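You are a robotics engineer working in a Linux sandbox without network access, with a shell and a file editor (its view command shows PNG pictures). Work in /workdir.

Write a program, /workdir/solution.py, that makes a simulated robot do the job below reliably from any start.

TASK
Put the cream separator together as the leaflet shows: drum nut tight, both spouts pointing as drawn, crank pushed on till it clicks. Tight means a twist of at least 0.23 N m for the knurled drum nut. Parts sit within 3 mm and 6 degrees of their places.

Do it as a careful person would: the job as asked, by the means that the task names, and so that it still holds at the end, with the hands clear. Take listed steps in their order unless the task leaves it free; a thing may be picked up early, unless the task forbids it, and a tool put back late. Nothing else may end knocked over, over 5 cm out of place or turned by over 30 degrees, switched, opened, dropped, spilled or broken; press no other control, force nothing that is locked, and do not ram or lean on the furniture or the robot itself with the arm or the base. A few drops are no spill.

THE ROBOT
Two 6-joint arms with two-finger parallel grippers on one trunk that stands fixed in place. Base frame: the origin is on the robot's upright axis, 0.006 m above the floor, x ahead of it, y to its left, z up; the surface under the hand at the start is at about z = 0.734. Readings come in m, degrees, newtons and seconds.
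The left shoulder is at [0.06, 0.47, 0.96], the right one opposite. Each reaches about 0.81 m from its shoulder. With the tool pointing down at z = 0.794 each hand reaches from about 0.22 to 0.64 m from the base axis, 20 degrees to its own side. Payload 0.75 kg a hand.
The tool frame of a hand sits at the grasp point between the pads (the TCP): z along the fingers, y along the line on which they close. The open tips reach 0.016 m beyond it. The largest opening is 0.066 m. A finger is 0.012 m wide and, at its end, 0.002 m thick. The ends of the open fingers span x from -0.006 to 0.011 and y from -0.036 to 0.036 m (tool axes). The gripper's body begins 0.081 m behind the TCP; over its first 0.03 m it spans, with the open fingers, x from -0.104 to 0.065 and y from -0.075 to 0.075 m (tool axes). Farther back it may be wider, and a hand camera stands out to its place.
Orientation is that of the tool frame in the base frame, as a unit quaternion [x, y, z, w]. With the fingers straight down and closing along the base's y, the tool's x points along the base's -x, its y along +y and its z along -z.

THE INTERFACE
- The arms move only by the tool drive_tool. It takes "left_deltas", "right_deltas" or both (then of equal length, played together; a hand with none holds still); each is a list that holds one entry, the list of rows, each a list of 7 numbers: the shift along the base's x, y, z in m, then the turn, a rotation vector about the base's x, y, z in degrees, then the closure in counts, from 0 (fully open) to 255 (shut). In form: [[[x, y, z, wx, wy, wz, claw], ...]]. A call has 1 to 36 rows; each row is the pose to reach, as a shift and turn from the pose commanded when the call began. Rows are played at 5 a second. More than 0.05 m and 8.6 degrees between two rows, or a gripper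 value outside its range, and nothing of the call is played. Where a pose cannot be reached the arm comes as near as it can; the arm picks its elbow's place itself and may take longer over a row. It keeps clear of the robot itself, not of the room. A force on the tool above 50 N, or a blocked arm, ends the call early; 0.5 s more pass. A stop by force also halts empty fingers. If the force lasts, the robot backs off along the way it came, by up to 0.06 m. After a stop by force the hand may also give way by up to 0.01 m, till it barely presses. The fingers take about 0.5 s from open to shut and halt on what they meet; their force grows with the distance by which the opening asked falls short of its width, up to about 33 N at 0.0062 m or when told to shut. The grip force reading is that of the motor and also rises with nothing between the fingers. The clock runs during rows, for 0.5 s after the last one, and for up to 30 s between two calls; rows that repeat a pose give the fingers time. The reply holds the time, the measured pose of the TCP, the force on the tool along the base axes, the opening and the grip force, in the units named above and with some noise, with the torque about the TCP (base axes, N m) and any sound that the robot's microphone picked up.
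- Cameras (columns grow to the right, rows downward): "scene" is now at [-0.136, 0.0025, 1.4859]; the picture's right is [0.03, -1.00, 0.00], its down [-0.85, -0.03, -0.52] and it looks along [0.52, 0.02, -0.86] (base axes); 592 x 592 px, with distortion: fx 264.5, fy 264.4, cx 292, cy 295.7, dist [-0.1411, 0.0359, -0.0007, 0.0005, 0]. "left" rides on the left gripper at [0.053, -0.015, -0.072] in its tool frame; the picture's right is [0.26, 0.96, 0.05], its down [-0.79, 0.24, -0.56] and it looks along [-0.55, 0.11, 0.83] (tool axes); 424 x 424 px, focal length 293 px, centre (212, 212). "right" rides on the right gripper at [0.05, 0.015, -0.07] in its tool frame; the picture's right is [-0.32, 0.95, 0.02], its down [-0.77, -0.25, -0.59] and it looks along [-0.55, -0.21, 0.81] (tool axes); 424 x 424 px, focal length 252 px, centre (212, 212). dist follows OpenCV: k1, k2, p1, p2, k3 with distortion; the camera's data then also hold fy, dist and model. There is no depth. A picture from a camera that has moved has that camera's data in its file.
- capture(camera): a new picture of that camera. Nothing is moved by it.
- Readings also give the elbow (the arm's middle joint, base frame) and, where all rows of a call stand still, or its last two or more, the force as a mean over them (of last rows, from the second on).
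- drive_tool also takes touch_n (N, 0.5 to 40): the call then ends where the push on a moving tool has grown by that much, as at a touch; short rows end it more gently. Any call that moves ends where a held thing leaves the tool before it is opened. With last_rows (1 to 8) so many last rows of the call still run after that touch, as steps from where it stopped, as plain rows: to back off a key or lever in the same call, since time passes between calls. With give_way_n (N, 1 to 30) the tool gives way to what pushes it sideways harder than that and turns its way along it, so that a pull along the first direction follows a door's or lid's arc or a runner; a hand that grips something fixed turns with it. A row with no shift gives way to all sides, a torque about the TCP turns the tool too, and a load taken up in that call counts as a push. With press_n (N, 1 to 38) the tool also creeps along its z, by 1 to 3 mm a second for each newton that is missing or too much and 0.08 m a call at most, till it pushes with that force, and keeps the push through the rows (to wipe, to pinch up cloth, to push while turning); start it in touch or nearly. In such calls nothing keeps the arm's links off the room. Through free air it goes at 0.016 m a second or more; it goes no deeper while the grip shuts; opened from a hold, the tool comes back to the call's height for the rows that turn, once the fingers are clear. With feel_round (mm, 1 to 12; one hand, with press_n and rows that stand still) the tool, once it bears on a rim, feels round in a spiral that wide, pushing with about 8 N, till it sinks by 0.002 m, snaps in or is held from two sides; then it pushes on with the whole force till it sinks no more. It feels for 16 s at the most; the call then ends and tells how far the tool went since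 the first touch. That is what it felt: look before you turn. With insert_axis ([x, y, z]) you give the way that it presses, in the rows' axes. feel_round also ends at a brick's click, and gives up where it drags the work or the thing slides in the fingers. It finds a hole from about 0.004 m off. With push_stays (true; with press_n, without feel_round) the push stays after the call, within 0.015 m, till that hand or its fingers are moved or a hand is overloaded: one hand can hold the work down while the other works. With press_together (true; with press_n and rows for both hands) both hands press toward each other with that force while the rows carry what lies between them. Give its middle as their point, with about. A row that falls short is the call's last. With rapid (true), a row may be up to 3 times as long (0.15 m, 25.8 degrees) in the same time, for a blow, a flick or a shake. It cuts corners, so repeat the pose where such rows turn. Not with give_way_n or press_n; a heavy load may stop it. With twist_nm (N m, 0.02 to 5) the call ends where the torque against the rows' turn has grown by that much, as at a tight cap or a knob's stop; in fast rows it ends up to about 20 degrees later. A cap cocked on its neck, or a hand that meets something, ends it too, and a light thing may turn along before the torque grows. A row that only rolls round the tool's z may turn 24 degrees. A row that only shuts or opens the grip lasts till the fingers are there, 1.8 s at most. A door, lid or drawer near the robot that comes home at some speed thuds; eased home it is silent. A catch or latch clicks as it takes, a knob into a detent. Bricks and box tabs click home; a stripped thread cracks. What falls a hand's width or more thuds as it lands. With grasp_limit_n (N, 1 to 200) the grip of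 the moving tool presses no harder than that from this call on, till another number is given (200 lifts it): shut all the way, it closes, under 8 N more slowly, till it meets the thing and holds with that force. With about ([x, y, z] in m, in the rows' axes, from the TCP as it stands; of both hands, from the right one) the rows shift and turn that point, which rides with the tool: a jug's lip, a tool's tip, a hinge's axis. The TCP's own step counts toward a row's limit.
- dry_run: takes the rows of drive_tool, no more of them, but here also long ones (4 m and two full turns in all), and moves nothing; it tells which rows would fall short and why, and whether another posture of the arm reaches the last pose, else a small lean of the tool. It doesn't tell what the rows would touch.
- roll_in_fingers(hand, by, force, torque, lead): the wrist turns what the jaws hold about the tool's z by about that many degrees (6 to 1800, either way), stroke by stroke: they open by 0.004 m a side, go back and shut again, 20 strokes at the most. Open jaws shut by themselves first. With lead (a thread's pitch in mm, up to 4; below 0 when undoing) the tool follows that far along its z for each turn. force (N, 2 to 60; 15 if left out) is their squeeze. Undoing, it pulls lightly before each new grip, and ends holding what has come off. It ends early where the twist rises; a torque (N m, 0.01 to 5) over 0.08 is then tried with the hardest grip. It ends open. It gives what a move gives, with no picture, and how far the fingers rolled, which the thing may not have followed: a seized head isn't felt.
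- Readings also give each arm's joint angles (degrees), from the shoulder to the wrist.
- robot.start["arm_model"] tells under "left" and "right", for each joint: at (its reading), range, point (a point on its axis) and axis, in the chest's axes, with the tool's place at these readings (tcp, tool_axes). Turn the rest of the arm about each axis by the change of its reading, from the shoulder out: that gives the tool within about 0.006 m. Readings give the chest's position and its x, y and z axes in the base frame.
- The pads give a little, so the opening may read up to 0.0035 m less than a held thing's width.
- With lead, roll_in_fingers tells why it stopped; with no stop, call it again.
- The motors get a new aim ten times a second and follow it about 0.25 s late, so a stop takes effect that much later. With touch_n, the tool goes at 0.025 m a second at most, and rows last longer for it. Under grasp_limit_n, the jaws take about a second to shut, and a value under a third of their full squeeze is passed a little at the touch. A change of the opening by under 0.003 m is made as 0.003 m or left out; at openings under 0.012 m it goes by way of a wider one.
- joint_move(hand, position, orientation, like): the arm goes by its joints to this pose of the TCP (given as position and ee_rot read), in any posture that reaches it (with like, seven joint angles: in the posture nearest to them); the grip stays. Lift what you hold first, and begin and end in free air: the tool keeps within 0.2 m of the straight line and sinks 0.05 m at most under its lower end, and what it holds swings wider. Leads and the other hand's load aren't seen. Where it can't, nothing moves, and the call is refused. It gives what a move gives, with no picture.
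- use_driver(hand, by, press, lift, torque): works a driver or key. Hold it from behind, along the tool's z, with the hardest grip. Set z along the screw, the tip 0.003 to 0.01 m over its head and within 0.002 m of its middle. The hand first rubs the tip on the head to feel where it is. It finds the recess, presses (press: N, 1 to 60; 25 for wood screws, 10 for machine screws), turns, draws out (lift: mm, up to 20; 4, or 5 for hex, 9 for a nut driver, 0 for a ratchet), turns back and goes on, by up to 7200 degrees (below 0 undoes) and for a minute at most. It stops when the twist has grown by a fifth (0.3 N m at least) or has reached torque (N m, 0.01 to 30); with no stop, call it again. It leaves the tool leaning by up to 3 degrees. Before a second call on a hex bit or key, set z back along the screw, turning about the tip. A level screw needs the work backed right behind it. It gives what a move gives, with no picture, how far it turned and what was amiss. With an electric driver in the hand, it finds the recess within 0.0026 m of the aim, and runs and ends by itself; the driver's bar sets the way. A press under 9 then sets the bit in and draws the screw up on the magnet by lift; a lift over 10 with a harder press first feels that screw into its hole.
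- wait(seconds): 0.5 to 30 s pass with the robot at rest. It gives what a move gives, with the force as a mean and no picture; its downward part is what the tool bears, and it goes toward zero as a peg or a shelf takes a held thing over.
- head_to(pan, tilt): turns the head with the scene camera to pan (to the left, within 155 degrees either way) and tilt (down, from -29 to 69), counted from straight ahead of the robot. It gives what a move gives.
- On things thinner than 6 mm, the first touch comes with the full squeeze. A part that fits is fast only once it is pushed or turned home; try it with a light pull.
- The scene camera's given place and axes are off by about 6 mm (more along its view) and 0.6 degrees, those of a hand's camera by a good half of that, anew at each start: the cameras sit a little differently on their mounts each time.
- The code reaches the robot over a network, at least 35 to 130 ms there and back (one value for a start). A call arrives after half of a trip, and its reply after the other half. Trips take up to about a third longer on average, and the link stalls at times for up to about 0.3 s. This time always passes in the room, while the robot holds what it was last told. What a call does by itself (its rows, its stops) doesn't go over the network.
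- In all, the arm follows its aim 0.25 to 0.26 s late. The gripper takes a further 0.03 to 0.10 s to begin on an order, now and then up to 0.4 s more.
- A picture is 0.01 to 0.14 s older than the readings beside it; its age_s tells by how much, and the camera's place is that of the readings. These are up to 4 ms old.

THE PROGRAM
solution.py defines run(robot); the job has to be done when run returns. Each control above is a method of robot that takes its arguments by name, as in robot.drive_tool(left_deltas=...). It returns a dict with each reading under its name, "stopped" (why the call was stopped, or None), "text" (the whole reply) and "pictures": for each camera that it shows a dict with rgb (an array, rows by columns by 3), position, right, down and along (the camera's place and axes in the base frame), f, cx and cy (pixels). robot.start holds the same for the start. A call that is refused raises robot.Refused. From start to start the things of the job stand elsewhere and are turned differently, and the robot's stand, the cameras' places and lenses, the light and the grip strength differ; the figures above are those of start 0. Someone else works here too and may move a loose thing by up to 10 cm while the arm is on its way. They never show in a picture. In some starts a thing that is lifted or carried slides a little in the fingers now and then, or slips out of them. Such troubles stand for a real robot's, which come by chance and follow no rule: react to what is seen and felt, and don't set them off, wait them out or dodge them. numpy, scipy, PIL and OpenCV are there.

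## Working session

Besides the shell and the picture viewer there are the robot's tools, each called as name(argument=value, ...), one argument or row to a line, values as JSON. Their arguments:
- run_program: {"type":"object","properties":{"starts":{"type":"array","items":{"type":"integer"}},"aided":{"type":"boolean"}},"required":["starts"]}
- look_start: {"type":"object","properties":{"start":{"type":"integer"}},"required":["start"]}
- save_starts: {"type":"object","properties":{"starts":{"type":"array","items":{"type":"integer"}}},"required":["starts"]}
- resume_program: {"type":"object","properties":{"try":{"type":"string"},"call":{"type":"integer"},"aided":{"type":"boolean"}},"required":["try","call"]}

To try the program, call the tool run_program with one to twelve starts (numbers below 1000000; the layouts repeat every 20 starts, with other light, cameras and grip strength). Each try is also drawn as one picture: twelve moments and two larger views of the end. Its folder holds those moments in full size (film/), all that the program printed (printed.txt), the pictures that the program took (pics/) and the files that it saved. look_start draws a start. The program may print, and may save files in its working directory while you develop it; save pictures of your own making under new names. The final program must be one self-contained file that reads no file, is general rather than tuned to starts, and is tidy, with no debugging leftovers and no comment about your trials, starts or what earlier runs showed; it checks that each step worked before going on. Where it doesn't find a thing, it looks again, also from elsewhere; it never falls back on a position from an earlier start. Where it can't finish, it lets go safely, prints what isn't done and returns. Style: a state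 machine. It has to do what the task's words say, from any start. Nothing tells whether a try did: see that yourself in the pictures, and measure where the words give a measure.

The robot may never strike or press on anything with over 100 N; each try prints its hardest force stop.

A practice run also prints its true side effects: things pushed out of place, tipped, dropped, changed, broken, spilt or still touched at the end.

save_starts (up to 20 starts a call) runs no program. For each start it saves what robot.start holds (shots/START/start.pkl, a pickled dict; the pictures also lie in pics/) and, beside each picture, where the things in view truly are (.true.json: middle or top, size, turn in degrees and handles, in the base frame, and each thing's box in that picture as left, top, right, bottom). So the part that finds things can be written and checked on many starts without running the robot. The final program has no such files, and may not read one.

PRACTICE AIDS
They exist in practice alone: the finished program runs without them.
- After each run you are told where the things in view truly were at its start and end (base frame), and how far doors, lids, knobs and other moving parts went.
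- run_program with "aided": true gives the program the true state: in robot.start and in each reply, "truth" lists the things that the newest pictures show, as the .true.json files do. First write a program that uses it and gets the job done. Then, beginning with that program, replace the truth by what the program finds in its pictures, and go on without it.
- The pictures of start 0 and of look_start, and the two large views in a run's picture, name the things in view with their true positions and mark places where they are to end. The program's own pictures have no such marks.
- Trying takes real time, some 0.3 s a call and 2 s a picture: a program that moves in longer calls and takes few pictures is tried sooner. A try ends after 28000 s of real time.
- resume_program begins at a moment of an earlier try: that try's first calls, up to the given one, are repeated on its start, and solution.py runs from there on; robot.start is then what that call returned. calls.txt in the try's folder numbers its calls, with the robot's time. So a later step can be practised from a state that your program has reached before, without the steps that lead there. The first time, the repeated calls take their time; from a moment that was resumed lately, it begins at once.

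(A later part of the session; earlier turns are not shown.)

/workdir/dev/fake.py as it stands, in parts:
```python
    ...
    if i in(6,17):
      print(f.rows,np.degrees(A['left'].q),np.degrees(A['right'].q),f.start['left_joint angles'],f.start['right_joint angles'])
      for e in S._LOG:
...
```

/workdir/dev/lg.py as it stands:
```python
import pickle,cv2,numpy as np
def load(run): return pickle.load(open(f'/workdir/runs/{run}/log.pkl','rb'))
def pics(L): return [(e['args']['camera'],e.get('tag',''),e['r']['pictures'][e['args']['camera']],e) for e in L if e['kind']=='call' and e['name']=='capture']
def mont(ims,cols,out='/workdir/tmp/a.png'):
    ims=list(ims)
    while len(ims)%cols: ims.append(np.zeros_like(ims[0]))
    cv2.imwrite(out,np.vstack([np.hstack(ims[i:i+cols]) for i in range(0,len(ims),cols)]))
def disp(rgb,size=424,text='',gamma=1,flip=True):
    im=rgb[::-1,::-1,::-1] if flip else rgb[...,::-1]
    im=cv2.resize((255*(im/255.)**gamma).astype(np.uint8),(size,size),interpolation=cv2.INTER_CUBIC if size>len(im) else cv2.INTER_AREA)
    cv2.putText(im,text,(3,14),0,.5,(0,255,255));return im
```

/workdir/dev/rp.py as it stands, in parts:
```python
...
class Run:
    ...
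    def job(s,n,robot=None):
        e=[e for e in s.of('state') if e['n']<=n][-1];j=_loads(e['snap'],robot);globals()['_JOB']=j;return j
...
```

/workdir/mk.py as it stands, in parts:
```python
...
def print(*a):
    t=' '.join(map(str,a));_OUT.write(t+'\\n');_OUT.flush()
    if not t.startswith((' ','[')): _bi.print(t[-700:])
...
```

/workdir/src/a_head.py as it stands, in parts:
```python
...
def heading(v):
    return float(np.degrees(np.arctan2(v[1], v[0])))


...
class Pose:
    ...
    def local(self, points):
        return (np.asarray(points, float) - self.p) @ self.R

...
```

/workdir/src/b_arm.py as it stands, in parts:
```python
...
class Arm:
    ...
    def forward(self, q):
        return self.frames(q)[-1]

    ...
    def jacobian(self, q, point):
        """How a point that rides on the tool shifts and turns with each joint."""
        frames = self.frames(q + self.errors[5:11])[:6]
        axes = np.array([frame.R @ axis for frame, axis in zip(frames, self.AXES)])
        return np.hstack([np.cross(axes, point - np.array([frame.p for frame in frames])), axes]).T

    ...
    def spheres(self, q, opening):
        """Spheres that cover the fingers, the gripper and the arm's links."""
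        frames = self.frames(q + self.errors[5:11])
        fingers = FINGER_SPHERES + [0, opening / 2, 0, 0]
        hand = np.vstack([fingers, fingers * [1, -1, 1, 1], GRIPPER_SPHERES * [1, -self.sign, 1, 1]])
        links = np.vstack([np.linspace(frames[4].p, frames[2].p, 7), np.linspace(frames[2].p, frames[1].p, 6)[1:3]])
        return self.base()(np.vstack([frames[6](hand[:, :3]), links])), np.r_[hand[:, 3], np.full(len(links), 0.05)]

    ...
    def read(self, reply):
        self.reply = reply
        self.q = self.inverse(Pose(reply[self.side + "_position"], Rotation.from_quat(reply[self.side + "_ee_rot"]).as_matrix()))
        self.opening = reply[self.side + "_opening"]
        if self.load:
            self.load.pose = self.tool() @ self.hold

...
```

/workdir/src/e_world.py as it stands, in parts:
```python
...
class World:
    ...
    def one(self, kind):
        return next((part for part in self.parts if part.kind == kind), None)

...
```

```bash
cd /workdir && cat src/f_plan.py; cat mk.py; cat o.sh; cat dev/rp.py; cat dev/ed.py
```

```text
# ---------------------------------------------------------------- planning

# How a part is held, in mm of its own frame: the radius of the wall that is pinched (0: held across), the width
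# between the pads, the heights between which they bear, the height of the lowest fingertip, the wall's flare.
Grip = namedtuple("Grip", "wall width band tips flare", defaults=(0,))
GRIPS = {
    "ring": Grip(35.3, 7.3, (0, 4), -2.5),
    "carrier": Grip(0, 21.2, (19, 63), 40),
    "disc": Grip(0, 58, (0, 3), -8.5),
    "top disc": Grip(0, 29.6, (19, 30), 19.3),
    "cover": Grip(0, 37.2, (68, 78), 68.8),
    "nut": Grip(0, 30.6, (0, 13), 2.5),
    "milk spout": Grip(59.6, 4.7, (50, 70), 57.5),
    "cream spout": Grip(59.6, 4.7, (26, 56), 39),
    "chamber": Grip(60.1, 3.8, (10, 42), 25),
    "float": Grip(0, 48, (0, 20.5), 9),
    "tank": Grip(97.6, 2.4, (46, 93), 70, 8),
    "plug": Grip(0, 24.2, (88, 105), 86),
    "crank": Grip(0, 7, (-6.3, 6.3), -7),
}
LEANS = (0, 15, 25, 35, 45, 55, -30, -45, -60)
PAD = np.array(list(product(np.linspace(-6, 11.5, 15), [0], np.arange(-14, 16.1, 0.5)))) * MM
PADS = np.array([3, 0, 7]) * MM  # where the pads bear, in the tool's frame
APPROACH, LIFT, MARGIN = 0.055, 0.045, 0.02
Plan = namedtuple("Plan", "cost arm hold goal", defaults=(None,) * 3)  # hold: the tool in the part's frame
# A place for a part, the way out of it, how far out the part hovers and its close fit begins, and the height below
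# which the fingertips must not go.
Goal = namedtuple("Goal", "pose out rise entry floor")


@lru_cache(None)
def holds(kind, scale):
    """The ways to hold a part: for each its cost, the tool's poses all round it in its frame, and whether they are alike."""
    grip, size, ways = GRIPS[kind], MM * scale, []
    for lean, side, tips in product(LEANS, (1, -1) if grip.wall else (1,), {grip.tips, max(grip.tips, 0.1)}):
        tool = Pose(R=turn(Y, 180 - lean))
        tool = tool.shifted(Z * (tips * size - tool(PAD)[:, 2].min()))
        points = tool(PAD)
        bearing = points[(points[:, 2] > grip.band[0] * size) & (points[:, 2] < grip.band[1] * size)].mean(0)
        tool = tool.turned(turn(X, -side * grip.flare), bearing).shifted([-bearing[0], side * grip.wall * size, 0])
        cost = 0.15 * ((lean - 10) / 35) ** 2 + 0.3 * (tips - grip.tips)
        if kind == "crank":
            ways.append((cost, beside_hub(tool, size), False))
        else:
            ways.append((cost, all_round(Z) @ tool, kind not in SPOUTS))
    if kind in SPOUTS:
        pipe = SHAPES[kind][1].frame
        place = Pose(pipe(Z * 26 * MM) * scale, between(X, pipe.axis))
        for lean, flip in product((-20, 0, 20, 35, 50), (0, 180)):
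            ways.append((3.0, place @ all_round(X) @ Pose(R=turn(Y, 180 + lean) @ turn(Z, flip)) @ Pose(-PADS), False))
    return ways


def all_round(axis):
    return Pose(R=[turn(axis, degrees) for degrees in range(0, 360, 10)])


def beside_hub(tool, size):
    """The tool on the crank's arm, from either face and either way round, as near the hub as the fingers allow."""
    tools = Pose(R=[turn(X, face) @ turn(Z, way) for face, way in product((0, 180), repeat=2)]) @ tool
    for k in range(4):
        x, _, z = tools[k](PAD * [1.15, 1, 1]).T
        tools.p[k] += [(np.sqrt(np.maximum((16 * size) ** 2 - z * z, 0)) - x).max(), -18.1 * size, 0]
    return tools


def girth(part, hold):
    """The part's width between the pads."""
    by_pipe = part.kind in SPOUTS and hold(PADS)[0] > 0.075 * part.scale
    return (17 if by_pipe else GRIPS[part.kind].width) * MM * part.scale


def gape(part, hold):
    """The opening with which the fingers come to a part and leave it."""
    return min(WIDEST, girth(part, hold) + (0.009 if part.kind == "ring" else 0.014))


def backed(tool, distance=APPROACH):
    return tool.shifted(-tool.axis * distance)


class Planner:
    """Chooses hands, grips, viewpoints and ways that keep clear of everything."""

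    def __init__(self, world):
        self.world = world
        self.stand = Part("robot", Pose(), 1.0)

    def other(self, arm):
        return self.world.arms[arm is self.world.arms[0]]

    def gaps(self, centres, radii, parts):
        gap = centres[:, 2] - self.world.table
        beyond = radii + 3.2 * MARGIN
        near = (cdist([part.pose.p for part in parts], centres) - beyond).min(1) < [REACH[part.kind] for part in parts]
        for part in (self.stand, *compress(parts, near)):
            gap = np.minimum(gap, part.distance(centres, beyond))
        return gap - radii

    def standing(self, but=None):
        return [part for part in self.world.parts if part.place not in ("hand", "lost") and part is not but]

    def crowding(self, arm, postures, opening, parts):
        """What it costs to come near things in these postures; infinite where something would be touched."""
        cost = 0.0
        for q in postures:
            centres, radii = arm.spheres(q, opening)
            gap = self.gaps(centres, radii, parts)
            if gap.min() < 0 or not self.indoors(centres):
                return np.inf
            finger = radii < 0.012
            near = np.maximum(0, 1 - gap / np.where(finger, 0.006 + radii / 2, 0.022)) ** 2
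            cost += near[finger].max() + 4 * near[~finger].max()
        return cost

    def indoors(self, points):
        sideways = self.world.one("body").pose.local(points)[:, 1]
        return self.world.span[0] < sideways.min() and sideways.max() < self.world.span[1]

    def transfer(self, part, source, goals, limit):
        """The cheapest way for one hand to take the part at source and bring it to one of the goals."""
        ways = [(arm, *way) for arm in self.world.arms for way in holds(part.kind, part.scale)]
        ends, others = [Goal(source, Z, LIFT, 0, -np.inf), *goals], self.standing(part)
        postures, queue = {}, []
        for way, (arm, cost, hold, alike) in enumerate(ways):
            strains = []
            for end, (pose, out, rise, _, floor) in enumerate(ends):
                tool = pose.shifted(Z * max(0, floor - (pose @ hold[0])(PAD)[:, 2].min())) @ hold
                q = np.array([arm.joints(each) for each in (tool, backed(tool), pose.shifted(out * rise) @ hold)])
                strains.append(arm.strain(q).max(0) + cost + 0.05 * q[0, :, 5] ** 2)
                postures[end, way] = q
                if strains[0].min() >= limit:
                    break
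                costs = strains[0][:, None] + strains[end] + np.where(alike | np.eye(len(hold.p), dtype=bool), 0, np.inf)
                queue += [(costs[j, k], 0, way, j, end, k) for j, k in zip(*np.nonzero(costs < limit)) if end]

        @lru_cache(None)
        def crowding(way, end, k):
            arm, _, hold, _ = ways[way]
            return self.crowding(arm, postures[end, way][:, k], gape(part, hold[k]), others + [part.at(ends[end].pose)])

        @lru_cache(None)
        def shut_in(way, end, k):
            arm, _, hold, _ = ways[way]
            empty, loaded = arm.imagined(WIDEST), arm.imagined(girth(part, hold[k]), part, hold[k].inv())
            return not (self.climb(empty, postures[end, way][1, k]) and self.climb(loaded, postures[end, way][2, k]))

        heapify(queue)
        while queue and queue[0][0] < limit:
            cost, checked, way, j, end, k = heappop(queue)
            if checked < 2:
                heappush(queue, (cost + (crowding(way, end, k) if checked else crowding(way, 0, j)), checked + 1, way, j, end, k))
            elif not (shut_in(way, 0, j) or shut_in(way, end, k)):
                arm, _, hold, _ = ways[way]
                return Plan(cost, arm, hold[j], ends[end]._replace(pose=ends[end].pose @ hold[k] @ hold[j].inv()))
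        return Plan(limit)

    def stroke(self, nut):
        """The hand that can turn the nut farthest at one go, and its holds from the first to the last, clockwise."""
        best = (0, None, [])
        for arm, (cost, hold, _) in product(self.world.arms, holds(nut.kind, nut.scale)):
            q, back = arm.joints(nut.pose @ hold), arm.joints(backed(nut.pose @ hold))
            easy = np.maximum(arm.strain(q), arm.strain(back)) < 2.2
            easy[easy] = [self.crowding(arm, [posture], gape(nut, hold[0]), self.standing(nut)) < 2 for posture in q[easy]]
            for first in np.flatnonzero(easy):
                run = [first]
                while len(run) < 19 and easy[run[-1] - 1] and abs(q[run[-1] - 1] - q[run[-1]]).max() < 0.5:
                    run.append(run[-1] - 1)
                merit = (len(run) - 1) / (1 + 3 * cost) - arm.strain(q[run]).mean()
                best = max(best, (merit, arm, [hold[k] for k in run]), key=lambda option: option[0])
        return best[1:]

    def spots(self, part):
        """Poses in which the part would stand free on the table, the handiest first."""
        world, others, shape = self.world, [*self.standing(part), self.stand], part.at(Pose()).surface(0.02)
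        low, high = world.bench.min(0), world.bench.max(0)
        places = [xy for xy in product(*(np.arange(a, b, 0.035) for a, b in zip(low, high)))
                  if cv2.pointPolygonTest(world.bench, xy, False) > 0]
        places.sort(key=lambda xy: np.linalg.norm((xy - world.one("body").pose.p[:2] * [0.6, 0.5]) * [0.7, 1]))
        lying = part.pose.R if part.kind == "crank" else np.eye(3)
        for xy, yaw in product(places, range(0, 360, 30) if part.kind in UNROUND else [0]):
            pose = Pose([*xy, world.table - (shape @ lying[2]).min()], turn(Z, yaw) @ lying)
            points = pose(shape)
            if all(other.distance(points + Z * up, 0.03).min() > 0.018 for up in (0, 0.06, 0.12, 0.2) for other in others):
                yield pose

    def relay(self, part, goals, limit):
        """The cheapest transfer to a spot on the table from which the part can then be taken to a goal."""
        best, tried = Plan(limit), 0
        for spot in self.spots(part):
            second = self.transfer(part, spot, goals, best.cost)
            if second.arm:
                first = self.transfer(part, part.pose, [Goal(spot, Z, LIFT, 0, self.world.table + 0.2 * MM)], best.cost - second.cost)
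                best = first._replace(cost=first.cost + second.cost) if first.arm else best
            tried += best.cost < np.inf
            if tried > 20 * best.cost:
                break
        return best

    def clearance(self, arm, q):
        centres, radii = arm.spheres(q, arm.opening)
        if arm.load:
            points = arm.load.at(arm.tool(q) @ arm.hold).surface(0.02)
            centres, radii = np.vstack([centres, points]), np.r_[radii, np.full(len(points), 0.002)]
        gap = self.gaps(centres, radii, self.standing(arm.load)).min()
        return min(gap, self.apart(arm, centres, radii) - 0.02) if arm in self.world.arms else gap

    def apart(self, arm, centres, radii):
        """The distance of these spheres from the other arm and its load."""
        other = self.other(arm)
        theirs, sizes = other.spheres(other.q, other.opening)
        gap = (cdist(centres, theirs) - sizes).min(1)
        return ((np.minimum(gap, other.load.distance(centres, 0.2)) if other.load else gap) - radii).min()

    def escape(self, arm):
        """Where the hand goes to get clear of the work: straight back, or another way if that is barred."""
        tool = arm.tool()
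        inward = unit((arm.shoulder - tool.p) * [1, 1, 0])
        options = []
        for rank, way in enumerate(unit([-tool.axis, Z - tool.axis, Z, 2 * Z + inward, inward - tool.axis, inward])):
            path = [arm.joints(tool.shifted(way * distance)) for distance in (0.006, 0.014, 0.028, APPROACH)]
            brushes = sum(max(0, -self.clearance(arm, q)) for q in path)
            options.append((brushes + rank * MM + (not arm.reaches(path)), tool.shifted(way * APPROACH)))
        return min(options, key=lambda option: option[0])[1]

    def climb(self, arm, q, wanted=2 * MARGIN):
        """Postures by which the hand gains room step by step, from q out into the open; None if it is shut in."""
        path, room = [q], self.clearance(arm, q)
        while room < wanted:
            tool = arm.tool(path[-1])
            steps = [(way[2], arm.joints(tool.turned(turn(Z, yaw)).shifted(way * 0.015)))
                     for yaw, way in product((0, -6, 6), unit(list(product((0, -1, 1), (0, -1, 1), (1, 0.1)))))]
            steps = [(self.clearance(arm, step), 3 * up - arm.strain(step), step) for up, step in steps if arm.strain(step) < np.inf]
            gained, _, step = max(steps, key=lambda option: min(option[0], MARGIN) + MM * option[1], default=(-1, 0, q))
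            if gained < min(room - MM, 0.004) or len(path) > 20:
                return None
            path, room = path + [step], gained
        return path

    def route(self, arm, goal, wanted=MARGIN):
        """Postures through which the arm gets to the goal without touching anything, or None."""
        def exits(q):
            tool = arm.tool(q)
            inward = unit((arm.shoulder - tool.p) * [1, 1, 0])
            shifts = [Z * up + inward * back for up, back in product((0.04, 0.12, 0.22, 0.32, 0), (0, 0.05, 0.2)) if up or back]
            shifts += [Z * up + np.cross(Z, inward) * aside for up, aside in product((0.02, 0.25), (-0.1, 0.1))] + [-0.1 * tool.axis]
            moved = [arm.joints(tool.shifted(shift)) for shift in shifts]
            return [p for p in moved if arm.strain(p) < np.inf and self.clearance(arm, p) > MARGIN]

        @lru_cache(None)
        def clear(i, j):
            steps = np.linspace(nodes[i], nodes[j], int(arm.way(nodes[i], nodes[j]) / 0.015) + 2)[1:-1]
            return all(self.clearance(arm, q) > MARGIN - 0.003 for q in [*steps[2::5], *steps])

        out, home = (self.climb(arm, q, wanted) or self.climb(arm, q, MARGIN) for q in (arm.q, goal))
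        if not out or not home:
            return None
        nodes = [out[-1], home[-1], *exits(out[-1]), *exits(home[-1])]
        lengths = np.array([[arm.way(a, b) + 0.03 for a in nodes] for b in nodes])
        while True:
            before, chain = dijkstra(lengths, indices=1, return_predecessors=True)[1], [0]
            while chain[-1] > 1 or len(chain) == 1:
                chain.append(before[chain[-1]])
            if chain[-1] < 0:
                return self.route(arm, goal, wanted + MARGIN) if wanted < 3 * MARGIN else None
            barred = next((leg for leg in zip(chain, chain[1:]) if not clear(*sorted(leg))), None)
            if not barred:
                return out[1:] + [nodes[k] for k in chain[1:-1]] + home[::-1]
            lengths[barred] = lengths[barred[::-1]] = 0

    def viewpoint(self, arm, points, distance, dip, avoid=()):
        """A posture from which the arm's camera sees most of the points, from elsewhere than the eyes to avoid."""
        target, other = points.mean(0), self.other(arm)
        theirs, sizes = other.spheres(other.q, other.opening)
        options = []
        for swing, steeper, farther in product(range(-60, 61, 20), (-12, 0, 12, 25), (1, 1.25, 1.6, 2.1)):
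            tool = arm.gaze(target, heading(target - arm.shoulder) + swing, min(dip + steeper, 85), distance * farther)
            eye, q = tool(arm.mount.p), arm.joints(tool)
            stale = sum(max(0, 1 - angle(eye - target, old - target) / 35) for old in avoid)
            options.append((arm.strain(q) + (swing / 120) ** 2 + (steeper / 40) ** 2 + 2 * (farther - 1) + 2 * stale, q, eye))
        best = (np.inf, None)
        for cost, q, eye in sorted(options, key=lambda option: option[0]):
            if cost >= best[0]:
                break
            centres, radii = arm.spheres(q, WIDEST)
            if self.clearance(arm, q) > 0.025 and self.apart(arm, centres, radii) > 0.08 and self.indoors(centres):
                rays, to = unit(points - eye), theirs - eye
                hidden = ((to ** 2).sum(1) - (rays @ to.T) ** 2 < sizes ** 2).any(1)
                for part in self.standing():
                    hidden |= part.hides(points, eye)
                best = min(best, (cost + 4 * hidden.mean(), q), key=lambda option: option[0])
        return best[1]
#!/usr/bin/env python
"""mk.py [-r RUN CALL [STATE]] [-u 'expr of job,state'] [-x extra.py] : builds a development solution.py"""
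import sys,glob,pickle,zlib,base64,argparse
ap=argparse.ArgumentParser();ap.add_argument('-r',nargs='+');ap.add_argument('-u');ap.add_argument('-x');ap.add_argument('-v',action='store_true');a=ap.parse_args()
s=''.join(open(f).read() for f in sorted(glob.glob('/workdir/src/*.py')))+open('/workdir/dev/harness.py').read()
if not a.v: s+='''
import builtins as _bi
_OUT=open('out.txt','w')
def print(*a):
    t=' '.join(map(str,a));_OUT.write(t+'\\n');_OUT.flush()
    if not t.startswith((' ','[')): _bi.print(t[-700:])
'''
if a.x: s+=open(a.x).read()
if a.u: s+='\n_UNTIL = lambda job, state: %s\n'%a.u
if a.r:
    L=pickle.load(open(glob.glob('/workdir/runs/%s/log.pkl'%a.r[0])[0],'rb'));e=[e for e in L if e['kind']=='state' and e['n']==int(a.r[1])][0]
    s+='\n_RESUME = %r\n'%((e['n'],a.r[2] if len(a.r)>2 else e['state'],base64.b64encode(zlib.compress(e['snap']))),);print(e['state'],e['done'])
open('/workdir/solution.py','w').write(s);compile(s,'solution.py','exec')
#!/bin/bash
# o.sh RUN:START n0 n1 [m] : log lines between these calls (m: with misses)
python - "$@" <<'PY'
import sys,re,glob
r=sys.argv[1].replace(':','_start');n0,n1=int(sys.argv[2]),int(sys.argv[3]);m=len(sys.argv)>4;n=0;pre=''
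for l in open(glob.glob(f'/workdir/runs/{r}/out.txt')[0]):
    k=re.match(r'\s*\[(\d+)\]',l)
    if k:n=int(k.group(1))
    if not n0<=n<=n1 or('] miss' in l and not m):continue
    l=re.sub(r'np.float64|cpu \d+| T \[.*' if '] miss' in l else r'np.float64|cpu \d+','',l);l=re.sub(r'(\.\d\d)\d{4,}',r'\1',l);l=re.sub(r'\s+',' ',l).strip().replace('[ ','[').replace(' ]',']')
    k=re.match(r'\[(\d+)\] ([A-Z_]+) ',l)
    if k: pre+=(l if k.group(2)=='CHOOSE' else '%s %s'%k.groups())+' ';continue
    if '] stop {' in l or '>> stops so far' in l: continue
    print(pre+l[:220]);pre=''
print(pre)
PY
import sys,glob,time,json,os,pickle,re
os.environ['OPENBLAS_NUM_THREADS']='1'
sys.path.insert(0,'/workdir/dev')
from lg import mont,disp
for _f in sorted(glob.glob('/workdir/src/*.py'))+['/workdir/dev/harness.py']: exec(compile(open(_f).read(),_f,'exec'))
class Run:
    def __init__(s,name):
        s.dir=sorted(glob.glob('/workdir/runs/'+name.replace(':','_start')))[-1];s.L=pickle.load(open(s.dir+'/log.pkl','rb'))
        s.calls={e['n']:e for e in s.L if e['kind']=='call'};caps=[n for n,e in s.calls.items() if e['name']=='capture']
        fs=sorted((f for f in glob.glob(s.dir+'/pics/*.png')),key=lambda f:int(os.path.basename(f).split('_')[0]));s.files=dict(zip(caps[::-1],fs[::-1]))
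    def rgb(s,n): return cv2.imread(s.files[n])[...,::-1].copy()
    def of(s,kind): return [e for e in s.L if e['kind']==kind]
    def reply(s,n):
        r=dict(s.calls[n]['r'])
        if n in s.files: r['pictures']={c:dict(p,rgb=s.rgb(n)) for c,p in r['pictures'].items()}
        return r
    def job(s,n,robot=None):
        e=[e for e in s.of('state') if e['n']<=n][-1];j=_loads(e['snap'],robot);globals()['_JOB']=j;return j
    def view(s,n,job):
        side=s.calls[n]['args']['camera'];a=job.arms[side=='right'];m=max(k for k in s.calls if k<n and k not in s.files)
        for b in job.arms: b.read(s.reply(m))
        p=s.reply(n)['pictures'][side];_RGB[id(p['rgb'])]=(n,p['rgb']);v=View(a,p);o=job.planner.other(a);v.blank(*o.spheres(o.q,o.opening));return v
    def truth(s,n,name=''):
        return [t for t in s.calls[n]['r'].get('truth',[]) if name in t['name']]
def tile(run,e,vd,size=400,zoom=1.,every=True):
    v=View.__new__(View);v.rgb=run.rgb(vd['n']);v.size=np.array(v.rgb.shape[1::-1]);v.pose=Pose(vd['p'],vd['R']);v.focal=vd['f'];v.centre=vd['c'];v.free=np.unpackbits(vd['free'])[:v.rgb[...,0].size].reshape(v.rgb.shape[:2])>0
    p=Part(e['part'][0],Pose(*e['part'][1:]),e['scale']);others=[Part(k,Pose(a,R),1 if k=='leaflet' else e['scale']) for k,a,R,pl in e['parts']]
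    return paint(v,p,others,size,zoom,'%d %s %s %d'%(vd['n'],vd['side'][0],p.kind,max(e['merits'])*100),every)
def paint(v,p,others,size=400,zoom=1.,text='',every=True):
    half=np.clip((max(p.solids[0].radius,.06 if p.kind=='crank' else 0)*1.3+.025)*v.focal/max(v.pose.local(p.middle)[2],.03)/zoom,20,212);c=np.clip(v.project(p.middle),half,424-half);k=size/2/half
    M=np.array([[-k,0,size/2+k*c[0]],[0,-k,size/2+k*c[1]]]);im=cv2.warpAffine((255*(v.rgb[...,::-1]/255.)**.8).astype(np.uint8),M,(size,size),flags=cv2.INTER_CUBIC)
    for ps,col in((others,(255,0,255)),([p],(0,255,0))) if every else ():
        if ps:
          for u in v.outline(ps,others+[p],spacing=max(2.5,7/k**.6))[1]@M[:,:2].T+M[:,2]: cv2.circle(im,tuple(map(int,np.round(u*16))),10,col,-1,cv2.LINE_AA,4)
    cv2.putText(im,text,(3,14),0,.5,(0,255,255));return im
def sub(f,a,b):
    f='/workdir/src/'+f if '/' not in f else f
    s=open(f).read();assert s.count(a)==1,(f,a,s.count(a));open(f,'w').write(s.replace(a,b))
def cut(f,a,b,new):
    f='/workdir/src/'+f if '/' not in f else f
    s=open(f).read();assert s.count(a)==1,(f,a,s.count(a));i=s.index(a);j=s.index(b,i+1) if b else len(s);open(f,'w').write(s[:i]+new+s[j:])
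```

```bash
cd /workdir && cat dev/harness.py; cat tv.py; ls runs | tail -20; ls runs/027_start1 runs/027_start1/film; tail -40 runs/027_start1/out.txt | cut -c1-250
```

```text
# ---- development harness
import pickle as _pickle, traceback as _tb, time as _time, io as _io, base64 as _b64, zlib as _zlib
_LOG = []; _G = globals(); _SPY = [None]; _RGB = {}; _RESUME = None; _UNTIL = None; _TRUTH = {}
np.set_printoptions(linewidth=200, suppress=True, precision=1)
class _Halt(BaseException): pass
def _dumps(o):
    ids = {id(s): ('solid', k, i) for k, v in SHAPES.items() for i, s in enumerate(v)}
    ids.update({id(v): ('shape', k) for k, v in SHAPES.items()})
    class P(_pickle.Pickler):
        def persistent_id(s, x):
            if isinstance(x, type) and _G.get(x.__name__) is x: return ('class', x.__name__)
            if x is _SPY[0]: return ('robot',)
            if isinstance(x, View): return ('none',)
            return ids.get(id(x))
    f = _io.BytesIO(); P(f).dump(o); return f.getvalue()
def _loads(b, robot=None):
    class U(_pickle.Unpickler):
        def persistent_load(s, k):
            return {'class': lambda: _G.get('_OLD' + k[1], _G[k[1]]), 'robot': lambda: robot, 'none': lambda: None, 'shape': lambda: SHAPES[k[1]], 'solid': lambda: SHAPES[k[1]][k[2]]}[k[0]]()
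    return U(_io.BytesIO(b)).load()
def note(kind, **k):
    n = _SPY[0].n if _SPY[0] else 0
    if kind == 'state':
        job = k.pop('job'); k['done'] = job.done; k['snap'] = _dumps(job); _G['_JOB'] = job
        print('[%d] %s %d %s  cpu %.0f' % (n, k['state'].upper(), job.done, (STEPS + ['-'])[job.done], _time.process_time()))
        if _UNTIL and _UNTIL(job, k['state']): _LOG.append(dict(kind=kind, n=n, **k)); raise _Halt()
    elif kind == 'track':
        p = k.pop('part'); g = k.pop('guess'); w = _JOB.world
        k['views'] = [dict(n=_RGB.get(id(v.rgb), (0,))[0], side=v.arm.side, p=v.pose.p, R=v.pose.R, f=v.focal, c=v.centre, free=np.packbits(v.free)) for v in k['views']]
        k['part'] = (p.kind, p.pose.p, p.pose.R); k['parts'] = [(o.kind, o.pose.p, o.pose.R, o.place) for o in w.parts if o is not p]; k['scale'] = w.scale
        print('   track', p.kind, [v['n'] for v in k['views']], 'merit', ' '.join('%d' % (m * 100) for m in k['merits']), 'moved', (p.pose.p - g.p) * 1e3, np.degrees(rotvec(p.pose.R @ g.R.T)), 'on body', w.one('body').local(p.pose.p) * 1e3 if p.place != 'table' else '')
    elif kind == 'miss':
        a = k.pop('arm'); g = k.pop('goal'); F = turn(Z, heading(g.p - a.shoulder))
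        k['miss'] = (a.tool().p - g.p) @ F * 1e3
        print('   [%d] miss' % n, k['miss'], '%.1fdeg' % a.tool().angle(g), 'open %.1f' % (a.opening * 1e3), 'F', np.array(a.reply.get(a.side + '_mean force', a.reply[a.side + '_force'])) @ F, 'T', np.array(a.reply[a.side + '_ft_torque']).tolist())
    elif kind == 'plan':
        p = k.pop('plan')
        if p.arm: print('   plan %.2f' % p.cost, p.arm.side, 'lean %.0f' % (angle(p.hold.axis, -Z) * np.sign(-p.hold.R[2, 0] + 1e-6)), 'q', np.round(np.degrees(p.arm.joints(_JOB.part.pose @ p.hold))), np.round(np.degrees(p.arm.joints(p.goal.pose @ p.hold))))
        else: print('   no plan')
    elif kind == 'find': print('   find', k['what'], ' '.join('%d' % (m * 100) for m, p in k['tried'][:10 if k['what'] == 'disc' else 3]), k['tried'][0][1].tolist() if k['tried'] else '')
    elif kind not in ('call', 'start'): print('   [%d]' % n, kind, k)
    _LOG.append(dict(kind=kind, n=n, **k))
def _slim(r):
    r = dict(r); r['pictures'] = {c: {a: b for a, b in p.items() if a != 'rgb'} for c, p in r.get('pictures', {}).items()}; return r
class _Spy:
    def __init__(s, r): s._r = r; s.start = r.start; s.Refused = r.Refused; s.n = 0
    def __getattr__(s, name):
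        def call(**k):
            s.n += 1
            r = getattr(s._r, name)(**k)
            if name == 'capture':
                for p in r['pictures'].values(): _RGB[id(p['rgb'])] = (s.n, p['rgb'])
            note(kind='call', name=name, args=k, r=_slim(r))
            extra = [l for l in r['text'].split('\n') if l and not l.startswith(('time_s', 'left', 'right', 'chest', 'head', 'stops so', 'stopped in'))]
            if extra and name != 'capture': print('   [%d] >>' % s.n, ' | '.join(extra)[:400])
            return r
        return call
_run = run
def run(robot):
    _LOG.clear(); spy = _SPY[0] = _Spy(robot); note(kind='start', r=_slim(robot.start)); t = _time.time()
    try:
        if _RESUME:
            spy.n = _RESUME[0]; job = _loads(_zlib.decompress(_b64.b64decode(_RESUME[2])), spy); _G['_JOB'] = job
            if '_patch' in _G: _patch(job)
            job.run(getattr(job, _RESUME[1]))
        else: _run(spy)
    except _Halt: pass
    except Exception: print(_tb.format_exc())
    _pickle.dump(_LOG, open('log.pkl', 'wb')); print('wall', round(_time.time() - t), 'cpu', round(_time.process_time()), 'calls', spy.n)
#!/usr/bin/env python
"""tv.py cols size [-z zoom] [-b] run n n ... run n ... : draws the tracks that ended at these calls"""
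import sys;sys.path.insert(0,'/workdir/dev')
from rp import *
ims=[];A=sys.argv[3:];zoom=1;every=True
while A:
    a=A.pop(0)
    if a=='-z': zoom=float(A.pop(0))
    elif a=='-b': every=not every
    elif ':' in a: R=Run(a)
    elif a[0]=='p': ims.append(disp(R.rgb(int(a[1:])),int(sys.argv[2]),a,.8,R.calls[int(a[1:])]['args']['camera']!='scene'))
    else:
        e=[e for e in R.of('track') if e['n']<=int(a)][-1];ims+=[tile(R,e,v,int(sys.argv[2]),zoom,every) for v in e['views']]
mont(ims,int(sys.argv[1]))
015_start5
016_start5
017_start5
018_start5
019_start5
020_start5
021_start5
022_start5
023_start5
024_start5
025_start5
026_start5
027_start1
027_start2
027_start3
027_start4
027_start6
027_start7
027_start8
027_start9
runs/027_start1:
calls.txt
film
film.png
log.pkl
out.txt
pics
printed.txt
solution.py

runs/027_start1/film:
00_0s.png
01_20s.png
02_49s.png
03_80s.png
04_112s.png
05_179s.png
06_233s.png
07_293s.png
08_369s.png
09_472s.png
10_590s.png
11_721s.png
[400] GRASP 10 top disc  cpu 54
   [402] miss [-5.2 -2.4  3.4] 1.8deg open 44.1 F [-21.3 -20.1  23.6] T [3.64, -0.1, 0.81]
   [403] miss [-3.3 -3.4 -0.9] 0.6deg open 44.1 F [-30.  -24.6  23.5] T [4.07, -0.51, 1.34]
   [404] miss [-2.5  0.  -1.9] 1.2deg open 44.1 F [-27.4 -23.2  23.5] T [3.68, -0.19, 1.05]
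   [405] miss [-0.9 -0.4 -1.5] 1.7deg open 44.1 F [-26.6 -21.1  21.1] T [3.94, -0.67, 1.83]
   [406] >> stops so far: 1, the hardest at 50 N | stopped in row 2 (left hand): the force on the tool passed its limit at 50 N (the readings are from after the stop); the commanded pose is now the measured one
   [406] stop {'text': '', 'stopped': 'stopped in row 2 (left hand): the force on the tool passed its limit at 50 N (the readings are from after the stop); the commanded pose is now the measured one'}
grasp: stopped in row 2 (left hand): the force on the tool passed its limit at 50 N (the readings are from after the stop); the commanded pose is now the measured one
[406] RECOVER 10 top disc  cpu 54
   [407] >> stops so far: 1, the hardest at 50 N
   [408] >> stops so far: 1, the hardest at 50 N
   [409] >> stops so far: 1, the hardest at 50 N
[409] CHOOSE 10 top disc  cpu 54
[409] SEARCH 10 top disc  cpu 54
   [410] >> stops so far: 1, the hardest at 50 N
   [411] >> stops so far: 1, the hardest at 50 N
   [413] >> stops so far: 1, the hardest at 50 N
   find top disc 71 [0.314, 0.628]
[414] CHOOSE 10 top disc  cpu 54
   plan 0.51 left lean 35 q [ 54. -61. 128. -65.  36. 141.] [-44. -52.  64.  -2.  39.   2.]
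[414] APPROACH 10 top disc  cpu 55
   [415] >> stops so far: 1, the hardest at 50 N
   [416] >> stops so far: 1, the hardest at 50 N
   track top disc [417] merit 81 81 81 moved [-0.7  1.4  0.6] [-0.  0.  0.] on body 
[417] GRASP 10 top disc  cpu 55
   [418] >> stops so far: 1, the hardest at 50 N
   [419] >> stops so far: 1, the hardest at 50 N
   [419] miss [-3.4 -3.9  0.3] 1.1deg open 44.1 F [-26.7 -19.6  20. ] T [3.32, -0.41, 1.27]
   [420] >> stops so far: 1, the hardest at 50 N
   [420] miss [-1.8 -3.5  0.2] 1.0deg open 44.1 F [-23.8 -23.   22.8] T [4.13, -0.43, 1.48]
   [421] >> stops so far: 2, the hardest at 50 N | stopped in row 2 (left hand): the force on the tool passed its limit at 50 N (the readings are from after the stop); the commanded pose is now the measured one
   [421] stop {'text': '', 'stopped': 'stopped in row 2 (left hand): the force on the tool passed its limit at 50 N (the readings are from after the stop); the commanded pose is now the measured one'}
grasp: stopped in row 2 (left hand): the force on the tool passed its limit at 50 N (the readings are from after the stop); the commanded pose is now the measured one
[421] RECOVER 10 top disc  cpu 55
   [422] >> stops so far: 2, the hardest at 50 N
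   [423] >> stops so far: 2, the hardest at 50 N
   [424] >> stops so far: 2, the hardest at 50 N
[424] CHOOSE 10 top disc  cpu 55
[424] SEARCH 10 top disc  cpu 55
wall 775 cpu 55 calls 424
```

```bash
cd /workdir && cat > dev/t17.py <<'E'
from rp import *
R=Run(sys.argv[1]);n0,n1=int(sys.argv[2]),int(sys.argv[3]);side=sys.argv[4]
j=R.job(n0);a=j.arms[side=='right']
for n in range(n0,n1+1):
    c=R.calls[n]
    if c['name']=='capture': continue
    r=c['r'];a.load=None;a.read(r)
    J=a.jacobian(a.q,a.forward(a.q).p);w=np.r_[r[side+'_force'],r[side+'_ft_torque']]
    print(n,c['name'][:5],'q',np.round(np.degrees(a.q)),'robot q',np.round(r[side+'_joint angles']),'F',np.array(r[side+'_force']),'tau',np.round(J.T@w,2).tolist(),'sv %.3f'%np.linalg.svd(J*np.repeat([1,.2],3)[:,None])[1][-1])
E
cd dev && python t17.py 027:1 380 424 left
```

```text
380 drive q [-44. -46.  44.  -2.  64.   2.] robot q [44. 33.  0. 55.  2. 64. -2.] F [ 5.2 -5.4  6.1] tau [-0.16, -2.92, -3.25, -0.07, -1.51, -0.05] sv 0.057
381 drive q [-44. -45.  45.  -1.  63.   2.] robot q [44. 33.  0. 56.  2. 63. -2.] F [ 5.  -4.5  6.4] tau [0.12, -3.19, -3.28, -0.05, -1.38, -0.05] sv 0.059
382 drive q [-44. -45.  47.  -1.  61.   1.] robot q [44. 34.  0. 59.  1. 61. -2.] F [ 4.2 -4.3  6.2] tau [-0.13, -3.16, -3.13, -0.17, -1.21, -0.05] sv 0.061
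383 drive q [-44. -45.  50.  -1.  58.   2.] robot q [44. 34.  0. 62.  1. 58. -2.] F [-8.8  8.6 -0.2] tau [0.04, -0.3, 2.33, 0.12, 1.96, 0.11] sv 0.064
386 drive q [-44. -45.  50.  -1.  58.   2.] robot q [44. 34.  0. 61.  1. 58. -2.] F [ 1.4 -0.8  5.4] tau [0.21, -2.84, -2.02, 0.04, -0.36, 0.0] sv 0.064
387 drive q [-44. -45.  51.  -1.  56.   1.] robot q [44. 34.  0. 62.  1. 56. -2.] F [ 3.9 -1.9  6.7] tau [0.81, -3.65, -3.09, 0.12, -0.97, -0.07] sv 0.065
388 drive q [-44. -45.  52.  -1.  55.   1.] robot q [44. 34.  0. 63.  1. 55. -2.] F [ 3.6 -2.9  6.2] tau [0.24, -3.37, -3.02, 0.0, -1.0, -0.04] sv 0.066
389 drive q [-44. -45.  52.  -1.  55.   2.] robot q [44. 34.  0. 64.  1. 55. -2.] F [ 3.6 -2.5  5.9] tau [0.43, -3.18, -2.83, 0.07, -0.91, -0.05] sv 0.067
390 drive q [-44. -45.  53.  -1.  54.   2.] robot q [44. 34.  0. 65.  1. 54. -2.] F [ 3.6 -3.5  5.9] tau [-0.01, -3.24, -3.03, -0.04, -1.05, -0.03] sv 0.068
391 drive q [-44. -45.  54.  -1.  52.   2.] robot q [44. 34.  0. 65.  1. 52. -2.] F [ 9.5 -9.9 14.4] tau [-0.35, -8.42, -8.23, -0.32, -3.3, -0.11] sv 0.068
392 drive q [-44. -45.  55.  -2.  51.   2.] robot q [44. 34.  0. 66.  1. 51. -2.] F [ 11.3 -11.2  15.6] tau [-0.18, -9.13, -9.19, -0.42, -3.77, -0.16] sv 0.069
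393 drive q [-44. -45.  55.  -1.  51.   1.] robot q [44. 34.  0. 66.  1. 51. -2.] F [ 8.7 -8.9 15.2] tau [-0.17, -9.07, -8.49, -0.42, -3.36, -0.23] sv 0.070
394 drive q [-44. -45.  55.  -1.  51.   1.] robot q [44. 34.  0. 66.  1. 51. -2.] F [-9.3  9.7 -5. ] tau [0.31, 2.89, 4.71, 0.2, 2.55, 0.1] sv 0.069
395 drive q [-44. -52.  57.  -1.  56.   2.] robot q [44. 27.  0. 68.  1. 56. -2.] F [ 15.2 -16.4   1.2] tau [-0.72, -0.18, -5.31, -0.27, -4.4, -0.12] sv 0.071
398 drive q [ 42. -67. 113. -42.  48. 107.] robot q [ -42.   12.    0.  124.   42.   48. -107.] F [10.7  8.8 -4.7] tau [0.98, 0.41, -4.05, -0.68, -2.22, 0.06] sv 0.082
399 drive q [ 59. -71. 129. -51.  45. 135.] robot q [ -59.    8.    0.  140.   51.   45. -135.] F [15.8 -2.6 -6.4] tau [-3.9, 0.62, -1.64, -0.51, -0.2, 0.74] sv 0.074
401 drive q [ 59. -71. 129. -52.  45. 135.] robot q [ -59.    8.    0.  140.   51.   45. -135.] F [17.1 -4.6 -7.1] tau [-4.5, 0.63, -1.39, -0.39, -0.35, 0.86] sv 0.074
402 drive q [ 59. -68. 129. -56.  42. 137.] robot q [ -59.   11.    0.  140.   56.   42. -137.] F [ -5.6 -28.7  23.6] tau [-4.9, -5.36, 5.19, 0.84, 3.55, 1.15] sv 0.068
403 drive q [ 58. -67. 129. -57.  41. 135.] robot q [ -58.   12.    0.  140.   56.   40. -136.] F [-10.1 -37.5  23.5] tau [-5.72, -4.37, 8.94, 1.23, 4.5, 0.96] sv 0.066
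404 drive q [ 57. -64. 129. -59.  39. 136.] robot q [ -57.   14.    0.  140.   59.   39. -136.] F [ -9.5 -34.6  23.5] tau [-5.58, -4.0, 8.57, 1.41, 4.29, 0.89] sv 0.063
405 drive q [ 57. -64. 129. -60.  39. 137.] robot q [ -57.   15.    0.  140.   60.   39. -137.] F [-10.1 -32.4  21.1] tau [-4.24, -4.09, 7.74, 0.72, 3.34, 0.56] sv 0.062
406 drive q [ 57. -63. 128. -60.  39. 137.] robot q [ -56.   15.    0.  140.   60.   38. -138.] F [ 1.5 -0.9 -1.8] tau [-0.29, 0.21, -0.05, -0.05, -0.39, 0.02] sv 0.062
407 drive q [ 57. -63. 128. -60.  39. 137.] robot q [ -57.   15.    0.  140.   60.   38. -138.] F [ 1.7 -2.1 -3.1] tau [-0.66, 0.81, 0.62, 0.06, -0.14, -0.01] sv 0.062
408 drive q [ 61. -72. 128. -48.  49. 130.] robot q [ -61.    7.    0.  140.   48.   49. -130.] F [ 17.4 -16.6 -27. ] tau [-6.59, 7.08, 6.33, 0.36, 0.49, 0.28] sv 0.081
409 drive q [ 61. -72. 128. -48.  49. 130.] robot q [ -61.    7.    0.  140.   48.   49. -130.] F [ 16.5 -15.5 -26.5] tau [-6.22, 6.92, 6.09, 0.39, 0.4, 0.28] sv 0.081
410 drive q [  47. -134.  131.  -13.   74.   16.] robot q [-47. -55.   0. 142.  13.  74. -16.] F [6.8 7.7 4.7] tau [0.49, -0.55, -3.81, -0.25, -2.61, 0.01] sv 0.039
411 joint q [  45. -130.  132.   -8.   75.   17.] robot q [-45. -51.   0. 143.   8.  75. -17.] F [-1.6 -2.1  4.8] tau [-0.06, -1.12, -1.45, -0.27, -0.03, -0.02] sv 0.047
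413 drive q [  -9. -100.  115.   11.   69. -101.] robot q [  9. -21.   0. 126. -11.  69. 100.] F [-10.3   2.9  -2.7] tau [0.78, 0.78, 4.12, 0.02, 2.56, 0.05] sv 0.090
415 drive q [ 57. -72. 127. -48.  46. 119.] robot q [ -57.    7.    0.  139.   48.   46. -119.] F [ 0.8 -2.6  8.4] tau [-0.73, -2.15, -0.85, -0.52, 0.89, 0.1] sv 0.076
416 drive q [ 60. -71. 129. -51.  46. 134.] robot q [ -60.    8.    0.  140.   51.   46. -134.] F [  2.4 -16.9  14.3] tau [-4.06, -3.43, 1.92, -0.12, 2.59, 0.75] sv 0.075
418 drive q [ 60. -71. 129. -51.  46. 134.] robot q [ -60.    8.    0.  140.   51.   46. -134.] F [  2.7 -18.4  12.8] tau [-4.25, -2.94, 2.59, -0.29, 2.78, 0.62] sv 0.075
419 drive q [ 58. -67. 129. -56.  41. 136.] robot q [ -58.   12.    0.  140.   56.   41. -136.] F [-10.3 -31.5  20. ] tau [-4.38, -3.52, 7.95, 1.08, 3.77, 0.63] sv 0.066
420 drive q [ 58. -67. 129. -58.  40. 137.] robot q [ -58.   12.    0.  140.   58.   40. -137.] F [ -6.  -32.5  22.8] tau [-5.17, -5.18, 6.25, 0.56, 3.56, 0.93] sv 0.065
421 drive q [ 57. -65. 129. -59.  39. 138.] robot q [ -57.   14.    0.  140.   59.   39. -138.] F [-0.1 -0.3 -1.8] tau [-0.07, 0.56, 0.41, 0.08, 0.01, -0.0] sv 0.063
422 drive q [ 57. -65. 129. -59.  39. 138.] robot q [ -57.   14.    0.  140.   59.   39. -138.] F [-0.9 -2.1 -0.5] tau [-0.35, 0.56, 1.12, 0.18, 0.41, -0.05] sv 0.063
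423 drive q [ 62. -72. 128. -47.  49. 131.] robot q [ -62.    7.    0.  140.   47.   49. -131.] F [ 16.2 -16.8 -25.7] tau [-6.46, 6.81, 6.58, 0.51, 0.64, 0.32] sv 0.082
424 drive q [ 62. -72. 128. -47.  49. 131.] robot q [ -62.    6.    0.  140.   47.   49. -131.] F [ 14.4 -13.4 -26.9] tau [-5.64, 7.01, 6.04, 0.81, 0.18, 0.39] sv 0.082
```

View /workdir/runs/027_start1/film.png

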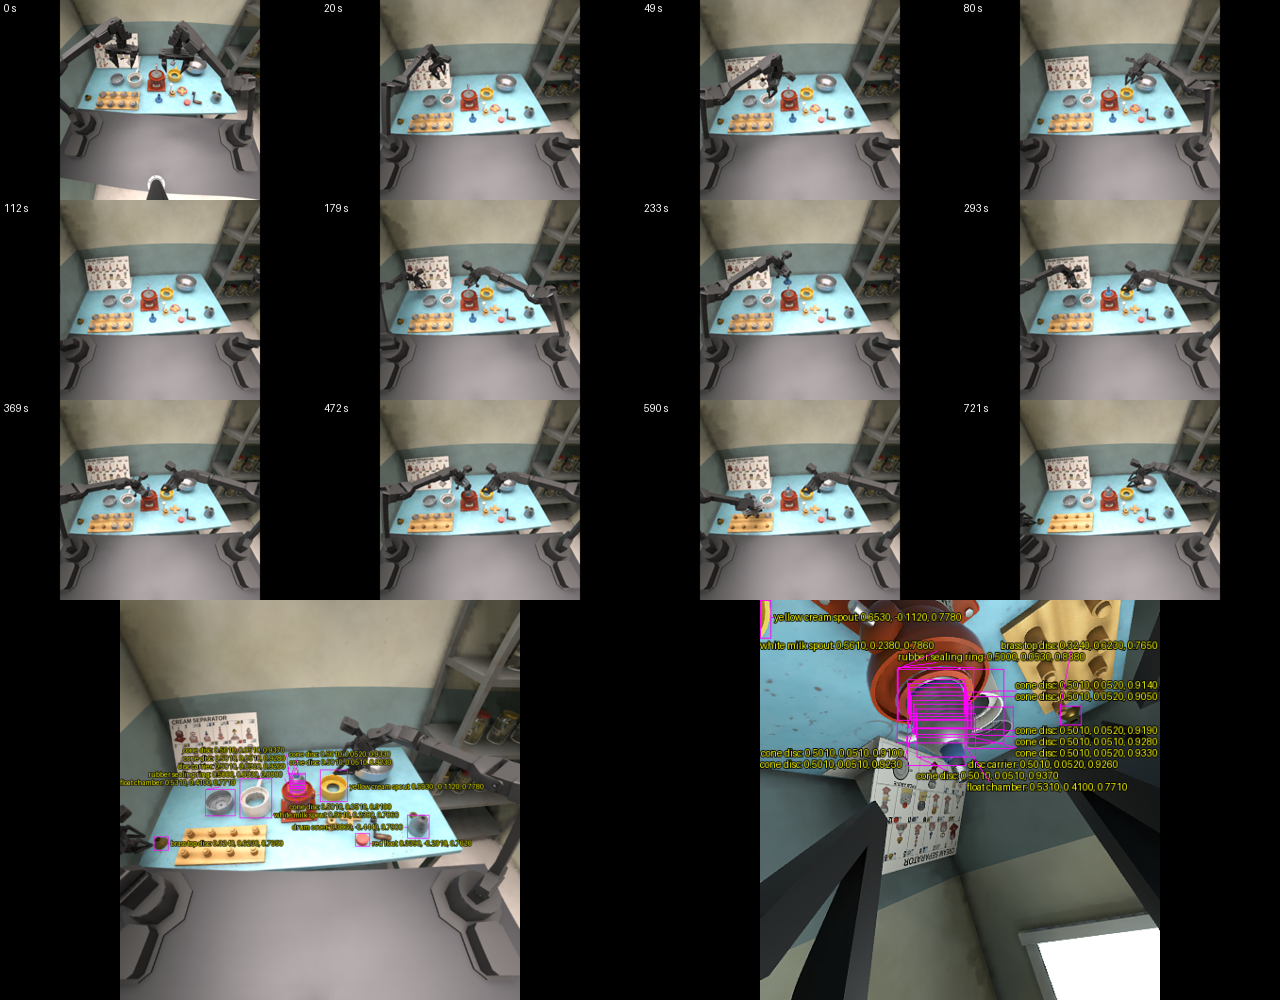

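```bash
cd /workdir && ls shots | head -30 | tr '\n' ' '; ls shots/1 shots/1/pics; cat runs/027_start1/printed.txt | tail -8 | cut -c1-300; cat > dev/t18.py <<'E'
from rp import *
R=Run('027:1');j=R.job(400);a=j.arms[0];b=j.world.one('body');print(b.pose.p*1e3,heading(b.pose.R[:,0]),np.array(j.world.span)*1e3)
for n in (398,399,402,405,408,415,416,423):
    a.load=None;a.read(R.calls[n]['r']);c,r=a.spheres(a.q,a.opening);l=b.pose.local(c);k=np.argmax(l[:,1]+r);print(n,k,len(c),l[k]*1e3,r[k],(l[k,1]+r[k])*1e3,c[k]*1e3)
print([(p.kind,np.round(b.pose.local(p.pose.p)[:2]*1e3).tolist()) for p in j.world.parts if p.place=='table' and p.kind!='peg'])
E
cd dev; python t18.py; python - <<'E'
import json
t=json.load(open('/workdir/shots/1/pics/000_scene.true.json'))
print(type(t), t[:2] if isinstance(t,list) else {k:str(v)[:300] for k,v in t.items()})
E
```

```text
0 1 10 11 12 13 14 15 16 17 18 19 2 3 4 5 6 7 8 9 shots/1:
pics
start.pkl

shots/1/pics:
000_left.json
000_left.png
000_left.true.json
000_right.json
000_right.png
000_right.true.json
000_scene.json
000_scene.png
000_scene.true.json
grasp: stopped in row 2 (left hand): the force on the tool passed its limit at 50 N (the readings are from after the stop); the commanded pose is now the measured one
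grasp: stopped in row 2 (left hand): the force on the tool passed its limit at 50 N (the readings are from after the stop); the commanded pose is now the measured one
wall 775 cpu 55 calls 424
[497.3  57.3 749.2] 5.07255238298198 [-725.   724.4]
398 132 141 [-136.6  646.6  279. ] 0.05 696.6302631979951 [ 304.   689.4 1028.2]
399 132 141 [-247.6  663.3  248.3] 0.05 713.3397220433512 [192.  696.2 997.5]
402 132 141 [-245.9  661.6  231.2] 0.05 711.5584851583121 [193.9 694.6 980.5]
405 132 141 [-237.7  658.6  216.7] 0.05 708.5902453862071 [202.3 692.3 965.9]
408 132 141 [-254.6  668.   250.9] 0.05 718.0003835867662 [ 184.7  700.2 1000.1]
415 132 141 [-237.4  661.   257.1] 0.05 711.0109512162932 [ 202.4  694.8 1006.3]
416 132 141 [-249.4  664.6  246.5] 0.05 714.5680174698387 [190.1 697.3 995.7]
423 132 141 [-256.9  668.7  254.4] 0.05 718.6540543630713 [ 182.3  700.7 1003.6]
[('tank', [205.0, -372.0]), ('milk spout', [32.0, 185.0]), ('cream spout', [97.0, -166.0]), ('chamber', [58.0, 356.0]), ('float', [-181.0, -241.0]), ('cover', [-152.0, -486.0]), ('stand', [-96.0, -130.0]), ('nut', [-81.0, -501.0]), ('top disc', [-133.0, 586.0]), ('crank', [-87.0, -301.0]), ('board', [-158.0, 312.0]), ('cross', [-67.0, -216.0]), ('plug', [-95.0, -130.0]), ('leaflet', [245.0, 419.0])]
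<class 'dict'> {'time_s': '0.0', 'things': "[{'name': 'rubber sealing ring', 'centre': [0.455, -0.168, 0.763], 'size': [0.08, 0.08, 0.004], 'yaw': -86.0, 'tilt': 0, 'foot_top_z': [0.761, 0.765], 'box': [348, 256, 376, 279]}, {'name': 'disc carrier', 'centre': [0.351, 0.022, 0.784], 'size': [0.06, 0.06, 0.069], 'yaw': -1.0, 'tilt': 0, 'foot_to"}
```

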